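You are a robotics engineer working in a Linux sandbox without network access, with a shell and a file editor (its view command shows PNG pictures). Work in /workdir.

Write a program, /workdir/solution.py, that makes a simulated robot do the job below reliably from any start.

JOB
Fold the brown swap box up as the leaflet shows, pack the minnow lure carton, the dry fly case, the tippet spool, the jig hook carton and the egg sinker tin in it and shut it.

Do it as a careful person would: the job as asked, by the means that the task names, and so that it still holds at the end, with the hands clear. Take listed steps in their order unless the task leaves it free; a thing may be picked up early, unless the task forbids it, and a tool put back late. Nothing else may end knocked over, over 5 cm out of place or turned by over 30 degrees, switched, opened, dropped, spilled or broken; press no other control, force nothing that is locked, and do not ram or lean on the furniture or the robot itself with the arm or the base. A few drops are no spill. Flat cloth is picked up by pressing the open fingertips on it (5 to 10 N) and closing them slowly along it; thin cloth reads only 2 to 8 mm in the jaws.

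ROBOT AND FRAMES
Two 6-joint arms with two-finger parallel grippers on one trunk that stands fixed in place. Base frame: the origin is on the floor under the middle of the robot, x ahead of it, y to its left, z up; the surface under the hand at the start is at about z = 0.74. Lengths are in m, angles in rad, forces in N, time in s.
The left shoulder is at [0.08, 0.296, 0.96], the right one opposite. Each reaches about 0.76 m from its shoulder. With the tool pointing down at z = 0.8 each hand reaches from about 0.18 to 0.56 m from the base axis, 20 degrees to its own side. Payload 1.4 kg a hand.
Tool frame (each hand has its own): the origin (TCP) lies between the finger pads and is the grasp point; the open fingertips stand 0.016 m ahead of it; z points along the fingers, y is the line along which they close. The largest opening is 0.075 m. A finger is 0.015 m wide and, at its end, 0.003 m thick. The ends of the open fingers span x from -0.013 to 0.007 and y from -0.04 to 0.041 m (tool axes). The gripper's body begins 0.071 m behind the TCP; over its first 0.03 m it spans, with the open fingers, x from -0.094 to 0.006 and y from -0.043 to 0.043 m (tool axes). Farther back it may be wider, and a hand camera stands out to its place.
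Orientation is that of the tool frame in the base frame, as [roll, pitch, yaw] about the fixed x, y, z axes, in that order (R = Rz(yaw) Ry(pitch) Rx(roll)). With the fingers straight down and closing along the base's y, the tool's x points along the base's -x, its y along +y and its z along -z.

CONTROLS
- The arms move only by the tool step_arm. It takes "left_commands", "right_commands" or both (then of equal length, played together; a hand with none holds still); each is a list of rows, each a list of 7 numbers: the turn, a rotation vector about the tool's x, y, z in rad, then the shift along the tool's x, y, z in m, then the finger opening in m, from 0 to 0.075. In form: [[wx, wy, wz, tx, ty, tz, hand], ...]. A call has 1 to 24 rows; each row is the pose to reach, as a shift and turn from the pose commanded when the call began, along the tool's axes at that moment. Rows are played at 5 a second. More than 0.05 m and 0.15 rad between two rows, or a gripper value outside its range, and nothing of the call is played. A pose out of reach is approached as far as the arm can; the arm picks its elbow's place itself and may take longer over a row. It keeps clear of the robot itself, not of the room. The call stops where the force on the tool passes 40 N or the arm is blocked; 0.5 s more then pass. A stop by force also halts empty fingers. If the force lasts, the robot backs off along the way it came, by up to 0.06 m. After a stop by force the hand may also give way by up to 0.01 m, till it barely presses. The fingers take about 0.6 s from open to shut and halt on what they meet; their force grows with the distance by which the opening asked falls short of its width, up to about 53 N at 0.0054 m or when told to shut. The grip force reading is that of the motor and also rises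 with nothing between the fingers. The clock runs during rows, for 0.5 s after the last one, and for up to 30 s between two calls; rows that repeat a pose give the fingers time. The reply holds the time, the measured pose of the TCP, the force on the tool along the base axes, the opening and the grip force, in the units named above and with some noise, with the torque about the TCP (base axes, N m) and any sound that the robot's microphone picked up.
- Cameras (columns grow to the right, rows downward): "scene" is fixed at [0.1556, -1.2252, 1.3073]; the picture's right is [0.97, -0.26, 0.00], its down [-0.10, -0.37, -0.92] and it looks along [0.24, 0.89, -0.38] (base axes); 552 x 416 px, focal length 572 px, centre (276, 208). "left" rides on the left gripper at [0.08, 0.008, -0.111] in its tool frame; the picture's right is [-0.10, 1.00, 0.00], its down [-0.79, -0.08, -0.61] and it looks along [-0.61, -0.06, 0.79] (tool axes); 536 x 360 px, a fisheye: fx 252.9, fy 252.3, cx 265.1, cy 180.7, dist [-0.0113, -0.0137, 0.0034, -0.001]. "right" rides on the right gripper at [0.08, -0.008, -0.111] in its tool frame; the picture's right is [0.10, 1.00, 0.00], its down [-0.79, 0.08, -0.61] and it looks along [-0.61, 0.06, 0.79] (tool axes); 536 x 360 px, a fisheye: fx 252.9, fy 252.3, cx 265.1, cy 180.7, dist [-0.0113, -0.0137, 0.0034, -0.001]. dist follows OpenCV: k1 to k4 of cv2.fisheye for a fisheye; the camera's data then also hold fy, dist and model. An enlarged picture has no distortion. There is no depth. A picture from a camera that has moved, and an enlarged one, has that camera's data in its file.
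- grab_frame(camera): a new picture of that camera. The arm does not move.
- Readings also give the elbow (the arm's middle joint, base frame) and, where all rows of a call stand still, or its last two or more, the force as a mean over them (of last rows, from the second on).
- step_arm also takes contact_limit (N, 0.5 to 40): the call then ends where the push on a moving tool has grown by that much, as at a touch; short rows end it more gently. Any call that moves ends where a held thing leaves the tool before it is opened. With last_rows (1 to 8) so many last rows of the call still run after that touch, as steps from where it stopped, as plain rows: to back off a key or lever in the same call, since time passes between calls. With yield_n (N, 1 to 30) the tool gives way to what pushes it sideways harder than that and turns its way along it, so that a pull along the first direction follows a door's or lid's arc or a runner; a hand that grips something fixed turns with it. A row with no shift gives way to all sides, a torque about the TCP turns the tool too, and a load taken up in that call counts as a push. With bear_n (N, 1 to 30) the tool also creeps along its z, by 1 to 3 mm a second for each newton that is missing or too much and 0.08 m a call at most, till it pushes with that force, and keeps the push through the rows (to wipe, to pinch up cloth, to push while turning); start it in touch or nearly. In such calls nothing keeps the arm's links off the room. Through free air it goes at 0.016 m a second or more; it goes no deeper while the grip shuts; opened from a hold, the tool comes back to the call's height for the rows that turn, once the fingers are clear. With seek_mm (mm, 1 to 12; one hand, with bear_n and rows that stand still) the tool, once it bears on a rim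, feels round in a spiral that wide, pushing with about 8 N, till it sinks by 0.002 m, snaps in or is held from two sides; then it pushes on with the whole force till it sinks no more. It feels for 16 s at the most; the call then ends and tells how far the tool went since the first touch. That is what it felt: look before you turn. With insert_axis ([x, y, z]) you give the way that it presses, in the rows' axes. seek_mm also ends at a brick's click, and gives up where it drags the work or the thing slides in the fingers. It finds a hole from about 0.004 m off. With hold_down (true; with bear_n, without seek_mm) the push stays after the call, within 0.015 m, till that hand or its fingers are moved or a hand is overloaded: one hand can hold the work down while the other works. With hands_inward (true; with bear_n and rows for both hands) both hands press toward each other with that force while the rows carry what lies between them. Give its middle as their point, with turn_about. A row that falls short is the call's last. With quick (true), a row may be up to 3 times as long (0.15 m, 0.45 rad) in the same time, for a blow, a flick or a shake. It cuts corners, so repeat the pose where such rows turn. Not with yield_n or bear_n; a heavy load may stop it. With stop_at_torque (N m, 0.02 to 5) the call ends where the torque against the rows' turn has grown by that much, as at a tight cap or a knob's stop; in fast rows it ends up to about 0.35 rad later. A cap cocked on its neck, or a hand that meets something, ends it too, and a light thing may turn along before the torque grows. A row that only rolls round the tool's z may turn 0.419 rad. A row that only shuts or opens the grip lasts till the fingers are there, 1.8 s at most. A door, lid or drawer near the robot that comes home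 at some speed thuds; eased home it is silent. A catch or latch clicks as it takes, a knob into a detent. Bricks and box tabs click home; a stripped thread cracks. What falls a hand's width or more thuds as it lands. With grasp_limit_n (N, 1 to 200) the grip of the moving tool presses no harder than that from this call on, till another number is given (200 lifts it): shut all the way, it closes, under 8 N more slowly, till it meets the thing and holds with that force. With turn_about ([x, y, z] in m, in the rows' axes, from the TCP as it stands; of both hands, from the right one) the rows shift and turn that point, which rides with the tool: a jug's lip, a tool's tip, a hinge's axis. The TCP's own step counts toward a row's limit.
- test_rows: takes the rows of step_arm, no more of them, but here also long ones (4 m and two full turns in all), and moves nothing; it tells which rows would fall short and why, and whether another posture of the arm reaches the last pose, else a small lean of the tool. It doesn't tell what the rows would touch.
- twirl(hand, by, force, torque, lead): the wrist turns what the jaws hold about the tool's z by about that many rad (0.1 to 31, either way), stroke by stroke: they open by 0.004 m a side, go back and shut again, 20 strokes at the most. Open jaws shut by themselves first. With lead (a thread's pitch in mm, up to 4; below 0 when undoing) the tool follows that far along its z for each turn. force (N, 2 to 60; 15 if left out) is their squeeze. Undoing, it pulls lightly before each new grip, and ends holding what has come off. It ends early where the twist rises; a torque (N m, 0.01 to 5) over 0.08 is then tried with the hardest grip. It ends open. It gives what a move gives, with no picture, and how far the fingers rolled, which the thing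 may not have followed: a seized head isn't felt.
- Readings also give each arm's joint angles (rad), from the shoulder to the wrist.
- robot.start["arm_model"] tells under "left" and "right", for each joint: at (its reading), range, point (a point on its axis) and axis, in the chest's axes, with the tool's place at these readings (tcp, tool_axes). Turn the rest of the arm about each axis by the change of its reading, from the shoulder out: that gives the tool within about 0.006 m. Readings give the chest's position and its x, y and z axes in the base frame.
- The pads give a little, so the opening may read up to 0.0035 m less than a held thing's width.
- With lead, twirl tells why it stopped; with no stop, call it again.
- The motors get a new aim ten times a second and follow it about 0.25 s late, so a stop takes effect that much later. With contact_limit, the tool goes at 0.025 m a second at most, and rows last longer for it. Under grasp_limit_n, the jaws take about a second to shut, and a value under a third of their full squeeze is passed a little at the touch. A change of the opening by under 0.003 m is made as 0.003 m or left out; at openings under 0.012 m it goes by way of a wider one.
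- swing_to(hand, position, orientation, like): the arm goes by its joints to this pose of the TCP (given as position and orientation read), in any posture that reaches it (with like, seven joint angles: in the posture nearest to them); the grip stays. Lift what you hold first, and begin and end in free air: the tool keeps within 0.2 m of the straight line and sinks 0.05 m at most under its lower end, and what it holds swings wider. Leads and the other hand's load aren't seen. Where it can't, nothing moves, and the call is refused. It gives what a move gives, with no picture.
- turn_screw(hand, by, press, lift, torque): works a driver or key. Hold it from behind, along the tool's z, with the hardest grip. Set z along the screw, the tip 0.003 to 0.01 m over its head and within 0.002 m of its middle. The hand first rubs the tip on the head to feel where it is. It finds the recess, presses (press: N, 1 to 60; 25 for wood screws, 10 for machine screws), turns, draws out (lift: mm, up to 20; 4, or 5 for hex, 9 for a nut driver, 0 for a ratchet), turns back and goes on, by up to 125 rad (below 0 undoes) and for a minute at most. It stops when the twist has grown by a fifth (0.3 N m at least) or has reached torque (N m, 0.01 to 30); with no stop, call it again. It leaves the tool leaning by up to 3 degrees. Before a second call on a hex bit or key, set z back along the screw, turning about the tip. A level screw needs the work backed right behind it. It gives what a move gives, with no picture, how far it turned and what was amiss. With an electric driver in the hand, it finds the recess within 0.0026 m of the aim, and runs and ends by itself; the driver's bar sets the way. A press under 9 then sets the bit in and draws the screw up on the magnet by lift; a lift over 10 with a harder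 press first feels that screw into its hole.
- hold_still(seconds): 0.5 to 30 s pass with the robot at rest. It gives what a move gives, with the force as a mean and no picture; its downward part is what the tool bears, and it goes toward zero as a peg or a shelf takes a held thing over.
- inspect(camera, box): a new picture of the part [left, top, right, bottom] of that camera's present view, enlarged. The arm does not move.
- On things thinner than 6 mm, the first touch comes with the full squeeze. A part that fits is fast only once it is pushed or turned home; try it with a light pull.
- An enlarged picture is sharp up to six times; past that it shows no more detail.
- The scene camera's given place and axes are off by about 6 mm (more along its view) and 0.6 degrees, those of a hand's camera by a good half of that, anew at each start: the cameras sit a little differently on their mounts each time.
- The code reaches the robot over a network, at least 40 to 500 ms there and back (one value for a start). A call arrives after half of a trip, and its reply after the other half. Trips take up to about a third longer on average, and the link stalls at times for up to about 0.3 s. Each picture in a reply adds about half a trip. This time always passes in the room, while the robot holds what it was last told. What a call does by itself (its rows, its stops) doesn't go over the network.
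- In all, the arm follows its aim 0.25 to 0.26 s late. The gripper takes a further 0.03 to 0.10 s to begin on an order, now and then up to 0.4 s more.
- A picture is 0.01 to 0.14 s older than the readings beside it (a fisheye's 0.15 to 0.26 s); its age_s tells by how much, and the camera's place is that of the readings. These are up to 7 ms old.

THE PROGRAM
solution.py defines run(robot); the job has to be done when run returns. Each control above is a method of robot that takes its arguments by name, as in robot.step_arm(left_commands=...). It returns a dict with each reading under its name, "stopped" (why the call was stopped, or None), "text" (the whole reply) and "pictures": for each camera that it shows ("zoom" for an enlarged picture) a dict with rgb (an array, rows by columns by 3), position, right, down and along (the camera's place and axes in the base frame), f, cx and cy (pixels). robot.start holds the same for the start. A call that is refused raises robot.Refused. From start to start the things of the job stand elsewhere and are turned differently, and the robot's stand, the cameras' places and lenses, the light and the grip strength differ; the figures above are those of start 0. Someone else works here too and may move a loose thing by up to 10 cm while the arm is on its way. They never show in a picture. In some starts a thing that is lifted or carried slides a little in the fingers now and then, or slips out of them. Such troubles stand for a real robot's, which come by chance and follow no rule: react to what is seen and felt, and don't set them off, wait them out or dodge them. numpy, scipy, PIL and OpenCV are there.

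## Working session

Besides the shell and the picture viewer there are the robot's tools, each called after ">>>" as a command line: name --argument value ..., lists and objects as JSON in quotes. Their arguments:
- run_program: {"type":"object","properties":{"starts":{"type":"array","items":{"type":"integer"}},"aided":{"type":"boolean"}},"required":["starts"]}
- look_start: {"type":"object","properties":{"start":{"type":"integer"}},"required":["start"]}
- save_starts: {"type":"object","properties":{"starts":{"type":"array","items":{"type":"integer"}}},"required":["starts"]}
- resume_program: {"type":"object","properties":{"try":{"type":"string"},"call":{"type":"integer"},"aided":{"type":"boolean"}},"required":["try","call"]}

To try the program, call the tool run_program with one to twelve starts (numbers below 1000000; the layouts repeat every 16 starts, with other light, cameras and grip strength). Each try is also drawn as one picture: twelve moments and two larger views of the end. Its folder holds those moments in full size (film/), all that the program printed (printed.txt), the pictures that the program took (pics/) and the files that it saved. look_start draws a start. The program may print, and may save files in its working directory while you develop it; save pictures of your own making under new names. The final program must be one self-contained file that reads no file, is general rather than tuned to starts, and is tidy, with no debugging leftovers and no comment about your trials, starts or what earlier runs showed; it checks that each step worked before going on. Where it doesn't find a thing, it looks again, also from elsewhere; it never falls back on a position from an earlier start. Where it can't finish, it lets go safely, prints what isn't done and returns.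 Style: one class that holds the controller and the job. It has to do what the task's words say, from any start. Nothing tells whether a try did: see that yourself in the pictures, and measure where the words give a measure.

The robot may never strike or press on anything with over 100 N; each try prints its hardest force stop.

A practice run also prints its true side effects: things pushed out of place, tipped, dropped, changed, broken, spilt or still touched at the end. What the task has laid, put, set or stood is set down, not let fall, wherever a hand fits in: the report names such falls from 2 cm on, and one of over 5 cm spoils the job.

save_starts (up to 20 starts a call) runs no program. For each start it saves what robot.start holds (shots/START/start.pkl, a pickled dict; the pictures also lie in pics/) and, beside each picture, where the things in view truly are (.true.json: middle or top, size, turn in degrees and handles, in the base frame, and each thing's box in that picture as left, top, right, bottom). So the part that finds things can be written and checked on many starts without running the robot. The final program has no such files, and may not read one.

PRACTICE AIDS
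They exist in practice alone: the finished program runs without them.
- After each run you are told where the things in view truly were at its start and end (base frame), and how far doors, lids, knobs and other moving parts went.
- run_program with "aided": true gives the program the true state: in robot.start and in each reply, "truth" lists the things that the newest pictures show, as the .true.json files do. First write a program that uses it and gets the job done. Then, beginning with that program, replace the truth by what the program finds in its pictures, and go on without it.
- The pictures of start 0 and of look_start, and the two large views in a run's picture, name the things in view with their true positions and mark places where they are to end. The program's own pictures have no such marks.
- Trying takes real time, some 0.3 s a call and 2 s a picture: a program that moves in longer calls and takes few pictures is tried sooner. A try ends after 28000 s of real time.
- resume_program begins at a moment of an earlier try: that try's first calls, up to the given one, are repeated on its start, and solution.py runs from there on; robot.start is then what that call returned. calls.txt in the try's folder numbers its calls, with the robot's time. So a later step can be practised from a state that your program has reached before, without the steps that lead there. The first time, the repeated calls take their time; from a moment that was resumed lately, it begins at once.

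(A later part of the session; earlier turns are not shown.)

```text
truly, at the start (base frame, m): brown swap box middle [0.45, -0.19, 0.741], turned -180.0 degrees; minnow lure carton middle [0.561, 0.119, 0.76], turned -93.0 degrees; brown swap box inside top [0.45, -0.192, 0.743], turned -180.0 degrees; dry fly case middle [0.478, 0.162, 0.757], turned -93.0 degrees; tippet spool middle [0.322, 0.183, 0.757], turned 52.0 degrees; jig hook carton middle [0.473, 0.071, 0.757], turned -93.0 degrees; egg sinker tin middle [0.357, 0.037, 0.758], turned 130.0 degrees; brown swap box right side middle [0.327, -0.19, 0.741], turned to 0.0 degrees (shut 90.0, open 0.0); brown swap box right back ear middle [0.327, -0.293, 0.741], turned to 0.0 degrees (shut 90.0, open 0.0); brown swap box back wall middle [0.45, -0.294, 0.741], turned to -0.0 degrees (shut 90.0, open 0.0); brown swap box right front ear middle [0.327, -0.085, 0.741], turned to -0.0 degrees (shut 90.0, open 0.0); brown swap box front wall middle [0.45, -0.087, 0.741], turned to -0.0 degrees (shut 90.0, open 0.0); brown swap box wall top middle [0.45, -0.062, 0.741], turned to -0.0 degrees (shut 90.0, open 0.0); brown swap box inner wall middle [0.45, -0.038, 0.741], turned to 0.0 degrees (shut 90.0, open 0.0); brown swap box right lid wing middle [0.337, -0.394, 0.741], turned to 0.0 degrees (shut 90.0, open 0.0); brown swap box left side middle [0.573, -0.19, 0.741], turned to 0.0 degrees (shut 90.0, open 0.0)
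truly, at the end (base frame, m): brown swap box middle [0.392, -0.2, 0.741], turned 161.0 degrees; brown swap box inside top [0.391, -0.201, 0.743], turned 161.0 degrees; brown swap box back wall middle [0.364, -0.278, 0.763], turned to 87.0 degrees (shut 90.0, open 0.0); brown swap box right back ear middle [0.293, -0.248, 0.763], turned to 89.3 degrees (shut 90.0, open 0.0); brown swap box lid middle [0.39, -0.206, 0.784], turned to 93.0 degrees (shut 90.0, open 0.0); brown swap box right lid wing middle [0.298, -0.171, 0.768], turned to 87.4 degrees (shut 90.0, open 0.0); brown swap box left side middle [0.488, -0.234, 0.763], turned to 89.1 degrees (shut 90.0, open 0.0); brown swap box right side middle [0.296, -0.166, 0.763], turned to 89.6 degrees (shut 90.0, open 0.0); swap goods board middle [0.456, 0.123, 0.744], turned -93.0 degrees; brown swap box wall top middle [0.418, -0.126, 0.785], turned to 80.1 degrees (shut 90.0, open 0.0); brown swap box lid flap middle [0.415, -0.133, 0.767], turned to 86.5 degrees (shut 90.0, open 0.0); brown swap box inner wall middle [0.417, -0.129, 0.765], turned to 98.8 degrees (shut 90.0, open 0.0); brown swap box front wall middle [0.419, -0.123, 0.763], turned to 89.4 degrees (shut 90.0, open 0.0); brown swap box right front ear middle [0.348, -0.101, 0.763], turned to 89.5 degrees (shut 90.0, open 0.0)
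truly, parts that move: brown swap box right side turns from 90 (shut) to 0 (open) degrees: 0 at the start, 0 to 139.7 on the way, 89.6 at the end; brown swap box right back ear turns from 90 (shut) to 0 (open) degrees: 0 at the start, -11.1 to 154.5 on the way, 89.3 at the end; brown swap box back wall turns from 90 (shut) to 0 (open) degrees: -0 at the start, -0 to 90.7 on the way, 87 at the end; brown swap box right front ear turns from 90 (shut) to 0 (open) degrees: -0 at the start, -11.2 to 154.1 on the way, 89.5 at the end; brown swap box front wall turns from 90 (shut) to 0 (open) degrees: -0 at the start, -0.4 to 91.2 on the way, 89.4 at the end; brown swap box wall top turns from 90 (shut) to 0 (open) degrees: -0 at the start, -0 to 96.9 on the way, 80.1 at the end; brown swap box inner wall turns from 90 (shut) to 0 (open) degrees: 0 at the start, 0 to 106.9 on the way, 98.8 at the end; brown swap box right lid wing turns from 90 (shut) to 0 (open) degrees: 0 at the start, -0.9 to 146.8 on the way, 87.4 at the end

start 52: the program ran to its end; ended at 1258 s after 676 calls; force stops 0; side effects: none; picture: runs/062_start52/film.png
truly, at the start (base frame, m): brown swap box middle [0.4, -0.14, 0.741], turned -180.0 degrees; minnow lure carton middle [0.5, 0.17, 0.76], turned -94.0 degrees; brown swap box inside top [0.4, -0.142, 0.743], turned -180.0 degrees; dry fly case middle [0.418, 0.216, 0.757], turned -94.0 degrees; tippet spool middle [0.35, 0.228, 0.757], turned -174.0 degrees; jig hook carton middle [0.411, 0.124, 0.757], turned -94.0 degrees; egg sinker tin middle [0.244, 0.084, 0.755], turned -80.0 degrees; swap goods board middle [0.395, 0.177, 0.744], turned -94.0 degrees; brown swap box right front ear middle [0.277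, -0.035, 0.741], turned to -0.0 degrees (shut 90.0, open 0.0); brown swap box right side middle [0.277, -0.14, 0.741], turned to 0.0 degrees (shut 90.0, open 0.0); brown swap box front wall middle [0.4, -0.037, 0.741], turned to -0.0 degrees (shut 90.0, open 0.0); brown swap box wall top middle [0.4, -0.012, 0.741], turned to -0.0 degrees (shut 90.0, open 0.0); brown swap box inner wall middle [0.4, 0.012, 0.741], turned to 0.0 degrees (shut 90.0, open 0.0); brown swap box right back ear middle [0.277, -0.243, 0.741], turned to 0.0 degrees (shut 90.0, open 0.0); brown swap box back wall middle [0.4, -0.244, 0.741], turned to -0.0 degrees (shut 90.0, open 0.0); brown swap box left front ear middle [0.523, -0.035, 0.741], turned to -0.0 degrees (shut 90.0, open 0.0)
truly, at the end (base frame, m): brown swap box middle [0.411, -0.095, 0.741], turned -180.0 degrees; brown swap box inside top [0.411, -0.097, 0.743], turned -180.0 degrees; swap goods board middle [0.395, 0.177, 0.744], turned -94.0 degrees; brown swap box right back ear middle [0.334, -0.174, 0.763], turned to 89.3 degrees (shut 90.0, open 0.0); brown swap box back wall middle [0.411, -0.178, 0.763], turned to 87.0 degrees (shut 90.0, open 0.0); brown swap box right lid wing middle [0.313, -0.1, 0.768], turned to 87.5 degrees (shut 90.0, open 0.0); brown swap box lid middle [0.411, -0.102, 0.785], turned to 92.7 degrees (shut 90.0, open 0.0); brown swap box right side middle [0.309, -0.095, 0.763], turned to 89.9 degrees (shut 90.0, open 0.0)
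truly, parts that move: brown swap box right front ear turns from 90 (shut) to 0 (open) degrees: -0 at the start, -10.2 to 154.1 on the way, 89.5 at the end; brown swap box right side turns from 90 (shut) to 0 (open) degrees: 0 at the start, 0 to 139.2 on the way, 89.9 at the end; brown swap box front wall turns from 90 (shut) to 0 (open) degrees: -0 at the start, -0.8 to 90.8 on the way, 89.4 at the end; brown swap box wall top turns from 90 (shut) to 0 (open) degrees: -0 at the start, -0 to 97 on the way, 82.6 at the end; brown swap box inner wall turns from 90 (shut) to 0 (open) degrees: 0 at the start, 0 to 108.5 on the way, 96.4 at the end; brown swap box right back ear turns from 90 (shut) to 0 (open) degrees: 0 at the start, -10.1 to 149.2 on the way, 89.3 at the end; brown swap box back wall turns from 90 (shut) to 0 (open) degrees: -0 at the start, -0 to 90.6 on the way, 87 at the end; brown swap box left front ear turns from 90 (shut) to 0 (open) degrees: -0 at the start, -22.1 to 155.8 on the way, 89.5 at the end

start 53: the program ran to its end; ended at 1338 s after 777 calls; force stops 3, the hardest at 51 N; side effects: none; picture: runs/062_start53/film.png
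truly, at the start (base frame, m): brown swap box middle [0.5, -0.14, 0.741], turned -180.0 degrees; minnow lure carton middle [0.618, 0.172, 0.76], turned -89.0 degrees; brown swap box inside top [0.5, -0.142, 0.743], turned -180.0 degrees; dry fly case middle [0.532, 0.21, 0.757], turned -89.0 degrees; tippet spool middle [0.403, 0.249, 0.757], turned -157.0 degrees; jig hook carton middle [0.534, 0.118, 0.757], turned -89.0 degrees; egg sinker tin middle [0.433, 0.094, 0.758], turned 47.0 degrees; brown swap box right side middle [0.377, -0.14, 0.741], turned to 0.0 degrees (shut 90.0, open 0.0); brown swap box right front ear middle [0.377, -0.035, 0.741], turned to -0.0 degrees (shut 90.0, open 0.0); brown swap box right back ear middle [0.377, -0.243, 0.741], turned to 0.0 degrees (shut 90.0, open 0.0); brown swap box front wall middle [0.5, -0.037, 0.741], turned to -0.0 degrees (shut 90.0, open 0.0); brown swap box wall top middle [0.5, -0.012, 0.741], turned to -0.0 degrees (shut 90.0, open 0.0); brown swap box back wall middle [0.5, -0.244, 0.741], turned to -0.0 degrees (shut 90.0, open 0.0); brown swap box inner wall middle [0.5, 0.012, 0.741], turned to 0.0 degrees (shut 90.0, open 0.0); brown swap box right lid wing middle [0.387, -0.344, 0.741], turned to 0.0 degrees (shut 90.0, open 0.0); brown swap box lid middle [0.5, -0.342, 0.741], turned to 0.0 degrees (shut 90.0, open 0.0)
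truly, at the end (base frame, m): brown swap box middle [0.422, -0.084, 0.741], turned -180.0 degrees; brown swap box inside top [0.422, -0.086, 0.743], turned -180.0 degrees; brown swap box right back ear middle [0.346, -0.163, 0.763], turned to 89.3 degrees (shut 90.0, open 0.0); brown swap box back wall middle [0.423, -0.167, 0.763], turned to 87.0 degrees (shut 90.0, open 0.0); swap goods board middle [0.513, 0.17, 0.744], turned -89.0 degrees; brown swap box right lid wing middle [0.325, -0.089, 0.768], turned to 87.4 degrees (shut 90.0, open 0.0); brown swap box lid middle [0.422, -0.091, 0.784], turned to 93.0 degrees (shut 90.0, open 0.0); brown swap box right side middle [0.321, -0.085, 0.763], turned to 89.4 degrees (shut 90.0, open 0.0)
truly, parts that move: brown swap box right side turns from 90 (shut) to 0 (open) degrees: 0 at the start, 0 to 140.7 on the way, 89.4 at the end; brown swap box right front ear turns from 90 (shut) to 0 (open) degrees: -0 at the start, -13.3 to 154.2 on the way, 89.5 at the end; brown swap box right back ear turns from 90 (shut) to 0 (open) degrees: 0 at the start, -13.3 to 158.1 on the way, 89.3 at the end; brown swap box front wall turns from 90 (shut) to 0 (open) degrees: -0 at the start, -0.9 to 90.9 on the way, 89.3 at the end; brown swap box wall top turns from 90 (shut) to 0 (open) degrees: -0 at the start, -0 to 97.3 on the way, 83.3 at the end; brown swap box back wall turns from 90 (shut) to 0 (open) degrees: -0 at the start, -0 to 90.9 on the way, 87 at the end; brown swap box inner wall turns from 90 (shut) to 0 (open) degrees: 0 at the start, 0 to 106.6 on the way, 95.6 at the end; brown swap box right lid wing turns from 90 (shut) to 0 (open) degrees: 0 at the start, -1.1 to 145.1 on the way, 87.4 at the end

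start 54: the program ran to its end; ended at 2682 s after 1320 calls; force stops 0; side effects: none; picture: runs/062_start54/film.png
truly, at the start (base frame, m): brown swap box middle [0.45, -0.14, 0.741], turned -180.0 degrees; minnow lure carton middle [0.559, 0.173, 0.76], turned -91.0 degrees; brown swap box inside top [0.45, -0.142, 0.743], turned -180.0 degrees; dry fly case middle [0.474, 0.213, 0.757], turned -91.0 degrees; tippet spool middle [0.317, 0.251, 0.757], turned -160.0 degrees; jig hook carton middle [0.473, 0.121, 0.757], turned -91.0 degrees; egg sinker tin middle [0.552, 0.266, 0.758], turned 179.0 degrees; brown swap box right side middle [0.327, -0.14, 0.741], turned to 0.0 degrees (shut 90.0, open 0.0); brown swap box right front ear middle [0.327, -0.035, 0.741], turned to -0.0 degrees (shut 90.0, open 0.0); brown swap box front wall middle [0.45, -0.037, 0.741], turned to -0.0 degrees (shut 90.0, open 0.0); brown swap box wall top middle [0.45, -0.012, 0.741], turned to -0.0 degrees (shut 90.0, open 0.0); brown swap box right back ear middle [0.327, -0.243, 0.741], turned to 0.0 degrees (shut 90.0, open 0.0); brown swap box inner wall middle [0.45, 0.012, 0.741], turned to 0.0 degrees (shut 90.0, open 0.0); brown swap box back wall middle [0.45, -0.244, 0.741], turned to -0.0 degrees (shut 90.0, open 0.0); brown swap box right lid wing middle [0.337, -0.344, 0.741], turned to 0.0 degrees (shut 90.0, open 0.0); brown swap box left side middle [0.573, -0.14, 0.741], turned to 0.0 degrees (shut 90.0, open 0.0)
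truly, at the end (base frame, m): brown swap box middle [0.416, -0.111, 0.741], turned 180.0 degrees; minnow lure carton middle [0.479, -0.105, 0.755], turned -90.0 degrees; brown swap box inside top [0.416, -0.113, 0.743], turned 180.0 degrees; dry fly case middle [0.428, -0.086, 0.752], turned -89.0 degrees; tippet spool middle [0.364, -0.149, 0.752], turned -160.0 degrees; jig hook carton middle [0.364, -0.085, 0.752], turned -89.0 degrees; egg sinker tin middle [0.429, -0.156, 0.753], turned 177.0 degrees; brown swap box right lid wing middle [0.303, -0.196, 0.852], turned to 13.4 degrees (shut 90.0, open 0.0); brown swap box lid middle [0.416, -0.201, 0.85], turned to 51.6 degrees (shut 90.0, open 0.0); brown swap box lid flap middle [0.416, -0.166, 0.925], turned to 72.1 degrees (shut 90.0, open 0.0); brown swap box right back ear middle [0.339, -0.189, 0.763], turned to 90.0 degrees (shut 90.0, open 0.0); brown swap box back wall middle [0.416, -0.206, 0.759], turned to 52.1 degrees (shut 90.0, open 0.0); brown swap box left lid wing middle [0.514, -0.184, 0.849], turned to 88.2 degrees (shut 90.0, open 0.0); swap goods board middle [0.454, 0.174, 0.744], turned -91.0 degrees; brown swap box left back ear middle [0.494, -0.19, 0.763], turned to 87.8 degrees (shut 90.0, open 0.0); brown swap box right side middle [0.314, -0.111, 0.763], turned to 88.6 degrees (shut 90.0, open 0.0)
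truly, parts that move: brown swap box right side turns from 90 (shut) to 0 (open) degrees: 0 at the start, 0 to 141.3 on the way, 88.6 at the end; brown swap box right front ear turns from 90 (shut) to 0 (open) degrees: -0 at the start, -14.5 to 155.4 on the way, 89.5 at the end; brown swap box front wall turns from 90 (shut) to 0 (open) degrees: -0 at the start, -0.6 to 90.9 on the way, 89.4 at the end; brown swap box wall top turns from 90 (shut) to 0 (open) degrees: -0 at the start, -0 to 97.9 on the way, 82.3 at the end; brown swap box right back ear turns from 90 (shut) to 0 (open) degrees: 0 at the start, -14.5 to 151.1 on the way, 90 at the end; brown swap box inner wall turns from 90 (shut) to 0 (open) degrees: 0 at the start, 0 to 108 on the way, 96.6 at the end; brown swap box back wall turns from 90 (shut) to 0 (open) degrees: -0 at the start, -0.1 to 91.5 on the way, 52.1 at the end; brown swap box right lid wing turns from 90 (shut) to 0 (open) degrees: 0 at the start, -1.1 to 59.8 on the way, 13.4 at the end

start 56: the program ran to its end; ended at 1468 s after 852 calls; force stops 0; side effects: none; picture: runs/062_start56/film.png
truly, at the start (base frame, m): brown swap box middle [0.5, -0.24, 0.741], turned -180.0 degrees; minnow lure carton middle [0.606, 0.083, 0.76], turned -87.0 degrees; brown swap box inside top [0.5, -0.242, 0.743], turned -180.0 degrees; dry fly case middle [0.519, 0.118, 0.757], turned -87.0 degrees; tippet spool middle [0.438, 0.162, 0.757], turned 106.0 degrees; jig hook carton middle [0.524, 0.027, 0.757], turned -87.0 degrees; egg sinker tin middle [0.459, -0.011, 0.758], turned 98.0 degrees; brown swap box right front ear middle [0.377, -0.135, 0.741], turned to -0.0 degrees (shut 90.0, open 0.0); brown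 swap box right side middle [0.377, -0.24, 0.741], turned to 0.0 degrees (shut 90.0, open 0.0); brown swap box front wall middle [0.5, -0.137, 0.741], turned to -0.0 degrees (shut 90.0, open 0.0); brown swap box wall top middle [0.5, -0.112, 0.741], turned to -0.0 degrees (shut 90.0, open 0.0); brown swap box inner wall middle [0.5, -0.088, 0.741], turned to 0.0 degrees (shut 90.0, open 0.0); brown swap box right back ear middle [0.377, -0.343, 0.741], turned to 0.0 degrees (shut 90.0, open 0.0); brown swap box back wall middle [0.5, -0.344, 0.741], turned to -0.0 degrees (shut 90.0, open 0.0); swap goods board middle [0.501, 0.077, 0.744], turned -87.0 degrees; brown swap box right lid wing middle [0.387, -0.444, 0.741], turned to 0.0 degrees (shut 90.0, open 0.0)
truly, at the end (base frame, m): brown swap box middle [0.391, -0.173, 0.741], turned 171.0 degrees; brown swap box inside top [0.391, -0.175, 0.743], turned 171.0 degrees; brown swap box back wall middle [0.378, -0.255, 0.763], turned to 87.0 degrees (shut 90.0, open 0.0); brown swap box right back ear middle [0.302, -0.238, 0.763], turned to 89.4 degrees (shut 90.0, open 0.0); brown swap box lid middle [0.39, -0.18, 0.785], turned to 92.7 degrees (shut 90.0, open 0.0); brown swap box right lid wing middle [0.294, -0.161, 0.769], turned to 87.8 degrees (shut 90.0, open 0.0); brown swap box right side middle [0.291, -0.156, 0.763], turned to 89.0 degrees (shut 90.0, open 0.0); brown swap box left side middle [0.492, -0.19, 0.763], turned to 89.0 degrees (shut 90.0, open 0.0); brown swap box wall top middle [0.404, -0.096, 0.785], turned to 80.8 degrees (shut 90.0, open 0.0); brown swap box lid flap middle [0.403, -0.104, 0.768], turned to 86.7 degrees (shut 90.0, open 0.0); brown swap box inner wall middle [0.403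, -0.099, 0.765], turned to 98.2 degrees (shut 90.0, open 0.0); brown swap box right front ear middle [0.33, -0.084, 0.763], turned to 89.5 degrees (shut 90.0, open 0.0); brown swap box front wall middle [0.405, -0.092, 0.763], turned to 89.4 degrees (shut 90.0, open 0.0)
truly, parts that move: brown swap box right front ear turns from 90 (shut) to 0 (open) degrees: -0 at the start, -13.9 to 157.5 on the way, 89.5 at the end; brown swap box right side turns from 90 (shut) to 0 (open) degrees: 0 at the start, 0 to 141 on the way, 89 at the end; brown swap box front wall turns from 90 (shut) to 0 (open) degrees: -0 at the start, -0.7 to 91 on the way, 89.4 at the end; brown swap box wall top turns from 90 (shut) to 0 (open) degrees: -0 at the start, -0 to 96.7 on the way, 80.8 at the end; brown swap box inner wall turns from 90 (shut) to 0 (open) degrees: 0 at the start, 0 to 106.9 on the way, 98.2 at the end; brown swap box right back ear turns from 90 (shut) to 0 (open) degrees: 0 at the start, -13.8 to 151.1 on the way, 89.4 at the end; brown swap box back wall turns from 90 (shut) to 0 (open) degrees: -0 at the start, -0 to 90.6 on the way, 87 at the end; brown swap box right lid wing turns from 90 (shut) to 0 (open) degrees: 0 at the start, -0.4 to 147.2 on the way, 87.8 at the end

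start 57: the program ran to its end; ended at 1564 s after 791 calls; force stops 0; side effects: none; picture: runs/062_start57/film.png
truly, at the start (base frame, m): brown swap box middle [0.35, -0.24, 0.741], turned -180.0 degrees; minnow lure carton middle [0.462, 0.062, 0.76], turned -98.0 degrees; brown swap box inside top [0.35, -0.242, 0.743], turned -180.0 degrees; dry fly case middle [0.383, 0.114, 0.757], turned -98.0 degrees; tippet spool middle [0.227, 0.169, 0.756], turned 90.0 degrees; jig hook carton middle [0.371, 0.023, 0.757], turned -98.0 degrees; egg sinker tin middle [0.216, 0.003, 0.758], turned 136.0 degrees; brown swap box front wall middle [0.35, -0.137, 0.741], turned to -0.0 degrees (shut 90.0, open 0.0); brown swap box wall top middle [0.35, -0.112, 0.741], turned to -0.0 degrees (shut 90.0, open 0.0); swap goods board middle [0.358, 0.077, 0.744], turned -98.0 degrees; brown swap box inner wall middle [0.35, -0.088, 0.741], turned to 0.0 degrees (shut 90.0, open 0.0); brown swap box right side middle [0.227, -0.24, 0.741], turned to 0.0 degrees (shut 90.0, open 0.0); brown swap box right front ear middle [0.227, -0.135, 0.741], turned to -0.0 degrees (shut 90.0, open 0.0); brown swap box left side middle [0.473, -0.24, 0.741], turned to 0.0 degrees (shut 90.0, open 0.0); brown swap box left front ear middle [0.473, -0.135, 0.741], turned to -0.0 degrees (shut 90.0, open 0.0); brown swap box back wall middle [0.35, -0.344, 0.741], turned to -0.0 degrees (shut 90.0, open 0.0)
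truly, at the end (base frame, m): brown swap box middle [0.382, -0.205, 0.741], turned -179.0 degrees; minnow lure carton middle [0.446, -0.202, 0.755], turned -87.0 degrees; brown swap box inside top [0.382, -0.207, 0.743], turned -179.0 degrees; dry fly case middle [0.39, -0.184, 0.752], turned -89.0 degrees; tippet spool middle [0.335, -0.255, 0.752], turned 69.0 degrees; jig hook carton middle [0.328, -0.181, 0.752], turned -87.0 degrees; egg sinker tin middle [0.402, -0.262, 0.753], turned 108.0 degrees; brown swap box lid flap middle [0.385, -0.388, 0.914], turned to 65.6 degrees (shut 90.0, open 0.0); brown swap box right lid wing middle [0.286, -0.348, 0.845], turned to 88.1 degrees (shut 90.0, open 0.0); brown swap box lid middle [0.384, -0.359, 0.834], turned to 20.6 degrees (shut 90.0, open 0.0); brown swap box left lid wing middle [0.481, -0.345, 0.845], turned to 88.3 degrees (shut 90.0, open 0.0); brown swap box right back ear middle [0.305, -0.284, 0.763], turned to 91.7 degrees (shut 90.0, open 0.0); brown swap box back wall middle [0.383, -0.303, 0.755], turned to 38.8 degrees (shut 90.0, open 0.0); brown swap box left back ear middle [0.46, -0.282, 0.763], turned to 90.3 degrees (shut 90.0, open 0.0); brown swap box right side middle [0.28, -0.207, 0.763], turned to 88.7 degrees (shut 90.0, open 0.0); brown swap box left side middle [0.484, -0.203, 0.763], turned to 88.7 degrees (shut 90.0, open 0.0)
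truly, parts that move: brown swap box front wall turns from 90 (shut) to 0 (open) degrees: -0 at the start, -1.4 to 91.3 on the way, 89.4 at the end; brown swap box wall top turns from 90 (shut) to 0 (open) degrees: -0 at the start, -0.2 to 97.2 on the way, 79.4 at the end; brown swap box inner wall turns from 90 (shut) to 0 (open) degrees: 0 at the start, 0 to 107.2 on the way, 99.5 at the end; brown swap box right side turns from 90 (shut) to 0 (open) degrees: 0 at the start, 0 to 139.1 on the way, 88.7 at the end; brown swap box right front ear turns from 90 (shut) to 0 (open) degrees: -0 at the start, -9.9 to 156.5 on the way, 89.5 at the end; brown swap box left side turns from 90 (shut) to 0 (open) degrees: 0 at the start, 0 to 142.1 on the way, 88.7 at the end; brown swap box left front ear turns from 90 (shut) to 0 (open) degrees: -0 at the start, -17.2 to 154.5 on the way, 89.5 at the end; brown swap box back wall turns from 90 (shut) to 0 (open) degrees: -0 at the start, -0 to 90.7 on the way, 38.8 at the end

start 58: the program ran to its end; ended at 1651 s after 904 calls; force stops 0; side effects: none; picture: runs/062_start58/film.png
truly, at the start (base frame, m): brown swap box middle [0.35, -0.19, 0.741], turned -180.0 degrees; minnow lure carton middle [0.455, 0.13, 0.76], turned -90.0 degrees; brown swap box inside top [0.35, -0.192, 0.743], turned -180.0 degrees; dry fly case middle [0.37, 0.17, 0.757], turned -90.0 degrees; tippet spool middle [0.452, 0.041, 0.757], turned 84.0 degrees; jig hook carton middle [0.37, 0.078, 0.757], turned -90.0 degrees; egg sinker tin middle [0.266, 0.142, 0.758], turned 81.0 degrees; brown swap box front wall middle [0.35, -0.087, 0.741], turned to -0.0 degrees (shut 90.0, open 0.0); swap goods board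 middle [0.35, 0.13, 0.744], turned -90.0 degrees; brown swap box wall top middle [0.35, -0.062, 0.741], turned to -0.0 degrees (shut 90.0, open 0.0); brown swap box inner wall middle [0.35, -0.038, 0.741], turned to 0.0 degrees (shut 90.0, open 0.0); brown swap box right front ear middle [0.227, -0.085, 0.741], turned to -0.0 degrees (shut 90.0, open 0.0); brown swap box right side middle [0.227, -0.19, 0.741], turned to 0.0 degrees (shut 90.0, open 0.0); brown swap box left front ear middle [0.473, -0.085, 0.741], turned to -0.0 degrees (shut 90.0, open 0.0); brown swap box left side middle [0.473, -0.19, 0.741], turned to 0.0 degrees (shut 90.0, open 0.0); brown swap box back wall middle [0.35, -0.294, 0.741], turned to -0.0 degrees (shut 90.0, open 0.0)
truly, at the end (base frame, m): brown swap box middle [0.401, -0.169, 0.741], turned 174.0 degrees; brown swap box inside top [0.401, -0.171, 0.743], turned 174.0 degrees; brown swap box right back ear middle [0.316, -0.24, 0.763], turned to 89.3 degrees (shut 90.0, open 0.0); brown swap box back wall middle [0.392, -0.252, 0.763], turned to 87.0 degrees (shut 90.0, open 0.0); brown swap box lid middle [0.4, -0.177, 0.785], turned to 92.9 degrees (shut 90.0, open 0.0); brown swap box right lid wing middle [0.303, -0.164, 0.768], turned to 87.4 degrees (shut 90.0, open 0.0); brown swap box right side middle [0.3, -0.159, 0.763], turned to 89.6 degrees (shut 90.0, open 0.0); swap goods board middle [0.35, 0.13, 0.744], turned -90.0 degrees; brown swap box left side middle [0.502, -0.18, 0.763], turned to 89.1 degrees (shut 90.0, open 0.0); brown swap box wall top middle [0.409, -0.091, 0.785], turned to 81.0 degrees (shut 90.0, open 0.0); brown swap box lid flap middle [0.408, -0.1, 0.767], turned to 86.5 degrees (shut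 90.0, open 0.0); box leaflet middle [0.643, -0.231, 0.873], turned -89.0 degrees; brown swap box right front ear middle [0.335, -0.084, 0.763], turned to 89.5 degrees (shut 90.0, open 0.0); brown swap box inner wall middle [0.408, -0.095, 0.764], turned to 97.9 degrees (shut 90.0, open 0.0); brown swap box front wall middle [0.409, -0.088, 0.763], turned to 89.4 degrees (shut 90.0, open 0.0)
truly, parts that move: brown swap box front wall turns from 90 (shut) to 0 (open) degrees: -0 at the start, -0.5 to 91.3 on the way, 89.4 at the end; brown swap box wall top turns from 90 (shut) to 0 (open) degrees: -0 at the start, -0 to 97 on the way, 81 at the end; brown swap box inner wall turns from 90 (shut) to 0 (open) degrees: 0 at the start, 0 to 108.1 on the way, 97.9 at the end; brown swap box right front ear turns from 90 (shut) to 0 (open) degrees: -0 at the start, -11.6 to 153.1 on the way, 89.5 at the end; brown swap box right side turns from 90 (shut) to 0 (open) degrees: 0 at the start, 0 to 139.9 on the way, 89.6 at the end; brown swap box left front ear turns from 90 (shut) to 0 (open) degrees: -0 at the start, -13.6 to 150 on the way, 89.5 at the end; brown swap box left side turns from 90 (shut) to 0 (open) degrees: 0 at the start, 0 to 140.9 on the way, 89.1 at the end; brown swap box back wall turns from 90 (shut) to 0 (open) degrees: -0 at the start, -0.1 to 90.7 on the way, 87 at the end

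start 61: the program ran to its end; ended at 1519 s after 775 calls; force stops 0; side effects: none; picture: runs/062_start61/film.png
truly, at the start (base frame, m): brown swap box middle [0.45, -0.14, 0.741], turned -180.0 degrees; minnow lure carton middle [0.564, 0.178, 0.76], turned -90.0 degrees; brown swap box inside top [0.45, -0.142, 0.743], turned -180.0 degrees; dry fly case middle [0.479, 0.217, 0.757], turned -90.0 degrees; tippet spool middle [0.342, 0.274, 0.756], turned -146.0 degrees; jig hook carton middle [0.48, 0.125, 0.757], turned -90.0 degrees; egg sinker tin middle [0.314, 0.184, 0.757], turned -112.0 degrees; brown swap box right front ear middle [0.327, -0.035, 0.741], turned to -0.0 degrees (shut 90.0, open 0.0); brown swap box right side middle [0.327, -0.14, 0.741], turned to 0.0 degrees (shut 90.0, open 0.0); swap goods board middle [0.459, 0.177, 0.744], turned -90.0 degrees; brown swap box front wall middle [0.45, -0.037, 0.741], turned to -0.0 degrees (shut 90.0, open 0.0); brown swap box wall top middle [0.45, -0.012, 0.741], turned to -0.0 degrees (shut 90.0, open 0.0); brown swap box inner wall middle [0.45, 0.012, 0.741], turned to 0.0 degrees (shut 90.0, open 0.0); brown swap box right back ear middle [0.327, -0.243, 0.741], turned to 0.0 degrees (shut 90.0, open 0.0); brown swap box back wall middle [0.45, -0.244, 0.741], turned to -0.0 degrees (shut 90.0, open 0.0); brown swap box left front ear middle [0.573, -0.035, 0.741], turned to -0.0 degrees (shut 90.0, open 0.0)
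truly, at the end (base frame, m): brown swap box middle [0.412, -0.128, 0.741], turned 171.0 degrees; brown swap box inside top [0.412, -0.13, 0.743], turned 171.0 degrees; brown swap box right back ear middle [0.323, -0.193, 0.763], turned to 89.3 degrees (shut 90.0, open 0.0); brown swap box back wall middle [0.398, -0.21, 0.763], turned to 87.0 degrees (shut 90.0, open 0.0); swap goods board middle [0.46, 0.177, 0.744], turned -90.0 degrees; brown swap box lid middle [0.411, -0.135, 0.785], turned to 92.8 degrees (shut 90.0, open 0.0); brown swap box right lid wing middle [0.315, -0.116, 0.768], turned to 87.6 degrees (shut 90.0, open 0.0); brown swap box right side middle [0.312, -0.112, 0.763], turned to 90.1 degrees (shut 90.0, open 0.0); brown swap box left side middle [0.512, -0.145, 0.763], turned to 89.1 degrees (shut 90.0, open 0.0)
truly, parts that move: brown swap box right front ear turns from 90 (shut) to 0 (open) degrees: -0 at the start, -11.5 to 156.5 on the way, 89.6 at the end; brown swap box right side turns from 90 (shut) to 0 (open) degrees: 0 at the start, 0 to 139.8 on the way, 90.1 at the end; brown swap box front wall turns from 90 (shut) to 0 (open) degrees: -0 at the start, -0 to 90.8 on the way, 89.4 at the end; brown swap box wall top turns from 90 (shut) to 0 (open) degrees: -0 at the start, -0 to 98.1 on the way, 83.1 at the end; brown swap box inner wall turns from 90 (shut) to 0 (open) degrees: 0 at the start, 0 to 105.7 on the way, 95.8 at the end; brown swap box right back ear turns from 90 (shut) to 0 (open) degrees: 0 at the start, -11.4 to 151.6 on the way, 89.3 at the end; brown swap box back wall turns from 90 (shut) to 0 (open) degrees: -0 at the start, -0.1 to 90.7 on the way, 87 at the end; brown swap box left front ear turns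 from 90 (shut) to 0 (open) degrees: -0 at the start, -26.7 to 153.9 on the way, 89.5 at the end

start 62: the program ran to its end; ended at 1768 s after 982 calls; force stops 0; side effects: none; picture: runs/062_start62/film.png
truly, at the start (base frame, m): brown swap box middle [0.45, -0.29, 0.741], turned -180.0 degrees; minnow lure carton middle [0.566, 0.007, 0.76], turned -100.0 degrees; brown swap box inside top [0.45, -0.292, 0.743], turned -180.0 degrees; dry fly case middle [0.488, 0.06, 0.757], turned -100.0 degrees; tippet spool middle [0.401, -0.023, 0.757], turned 109.0 degrees; jig hook carton middle [0.473, -0.031, 0.757], turned -100.0 degrees; egg sinker tin middle [0.313, 0.052, 0.755], turned 3.0 degrees; brown swap box right front ear middle [0.327, -0.185, 0.741], turned to -0.0 degrees (shut 90.0, open 0.0); brown swap box right side middle [0.327, -0.29, 0.741], turned to 0.0 degrees (shut 90.0, open 0.0); brown swap box front wall middle [0.45, -0.187, 0.741], turned to -0.0 degrees (shut 90.0, open 0.0); brown swap box wall top middle [0.45, -0.162, 0.741], turned to -0.0 degrees (shut 90.0, open 0.0); brown swap box inner wall middle [0.45, -0.138, 0.741], turned to 0.0 degrees (shut 90.0, open 0.0); brown swap box right back ear middle [0.327, -0.393, 0.741], turned to 0.0 degrees (shut 90.0, open 0.0); brown swap box back wall middle [0.45, -0.394, 0.741], turned to -0.0 degrees (shut 90.0, open 0.0); brown swap box left front ear middle [0.573, -0.185, 0.741], turned to -0.0 degrees (shut 90.0, open 0.0); brown swap box left side middle [0.573, -0.29, 0.741], turned to 0.0 degrees (shut 90.0, open 0.0)
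truly, at the end (base frame, m): brown swap box middle [0.352, -0.226, 0.741], turned 160.0 degrees; brown swap box inside top [0.352, -0.228, 0.743], turned 160.0 degrees; brown swap box back wall middle [0.324, -0.304, 0.763], turned to 87.0 degrees (shut 90.0, open 0.0); brown swap box right back ear middle [0.253, -0.274, 0.763], turned to 89.4 degrees (shut 90.0, open 0.0); brown swap box lid middle [0.35, -0.233, 0.784], turned to 93.0 degrees (shut 90.0, open 0.0); brown swap box left side middle [0.448, -0.261, 0.763], turned to 89.1 degrees (shut 90.0, open 0.0); brown swap box right lid wing middle [0.259, -0.197, 0.768], turned to 87.8 degrees (shut 90.0, open 0.0); brown swap box right side middle [0.257, -0.192, 0.763], turned to 89.1 degrees (shut 90.0, open 0.0); brown swap box wall top middle [0.379, -0.152, 0.785], turned to 78.6 degrees (shut 90.0, open 0.0); brown swap box lid flap middle [0.376, -0.16, 0.767], turned to 86.5 degrees (shut 90.0, open 0.0); brown swap box inner wall middle [0.378, -0.156, 0.765], turned to 100.2 degrees (shut 90.0, open 0.0); brown swap box front wall middle [0.38, -0.149, 0.763], turned to 89.4 degrees (shut 90.0, open 0.0); brown swap box right front ear middle [0.309, -0.127, 0.763], turned to 89.5 degrees (shut 90.0, open 0.0)
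truly, parts that move: brown swap box right front ear turns from 90 (shut) to 0 (open) degrees: -0 at the start, -12.2 to 159.5 on the way, 89.5 at the end; brown swap box right side turns from 90 (shut) to 0 (open) degrees: 0 at the start, 0 to 140.2 on the way, 89.1 at the end; brown swap box front wall turns from 90 (shut) to 0 (open) degrees: -0 at the start, -1.1 to 90.9 on the way, 89.4 at the end; brown swap box wall top turns from 90 (shut) to 0 (open) degrees: -0 at the start, -0.1 to 89.9 on the way, 78.6 at the end; brown swap box inner wall turns from 90 (shut) to 0 (open) degrees: 0 at the start, 0 to 107.7 on the way, 100.2 at the end; brown swap box right back ear turns from 90 (shut) to 0 (open) degrees: 0 at the start, -12.2 to 147.3 on the way, 89.4 at the end; brown swap box back wall turns from 90 (shut) to 0 (open) degrees: -0 at the start, -0.1 to 90.6 on the way, 87 at the end; brown swap box left front ear turns from 90 (shut) to 0 (open) degrees: -0 at the start, -27.1 to 154.8 on the way, 89.5 at the end
```

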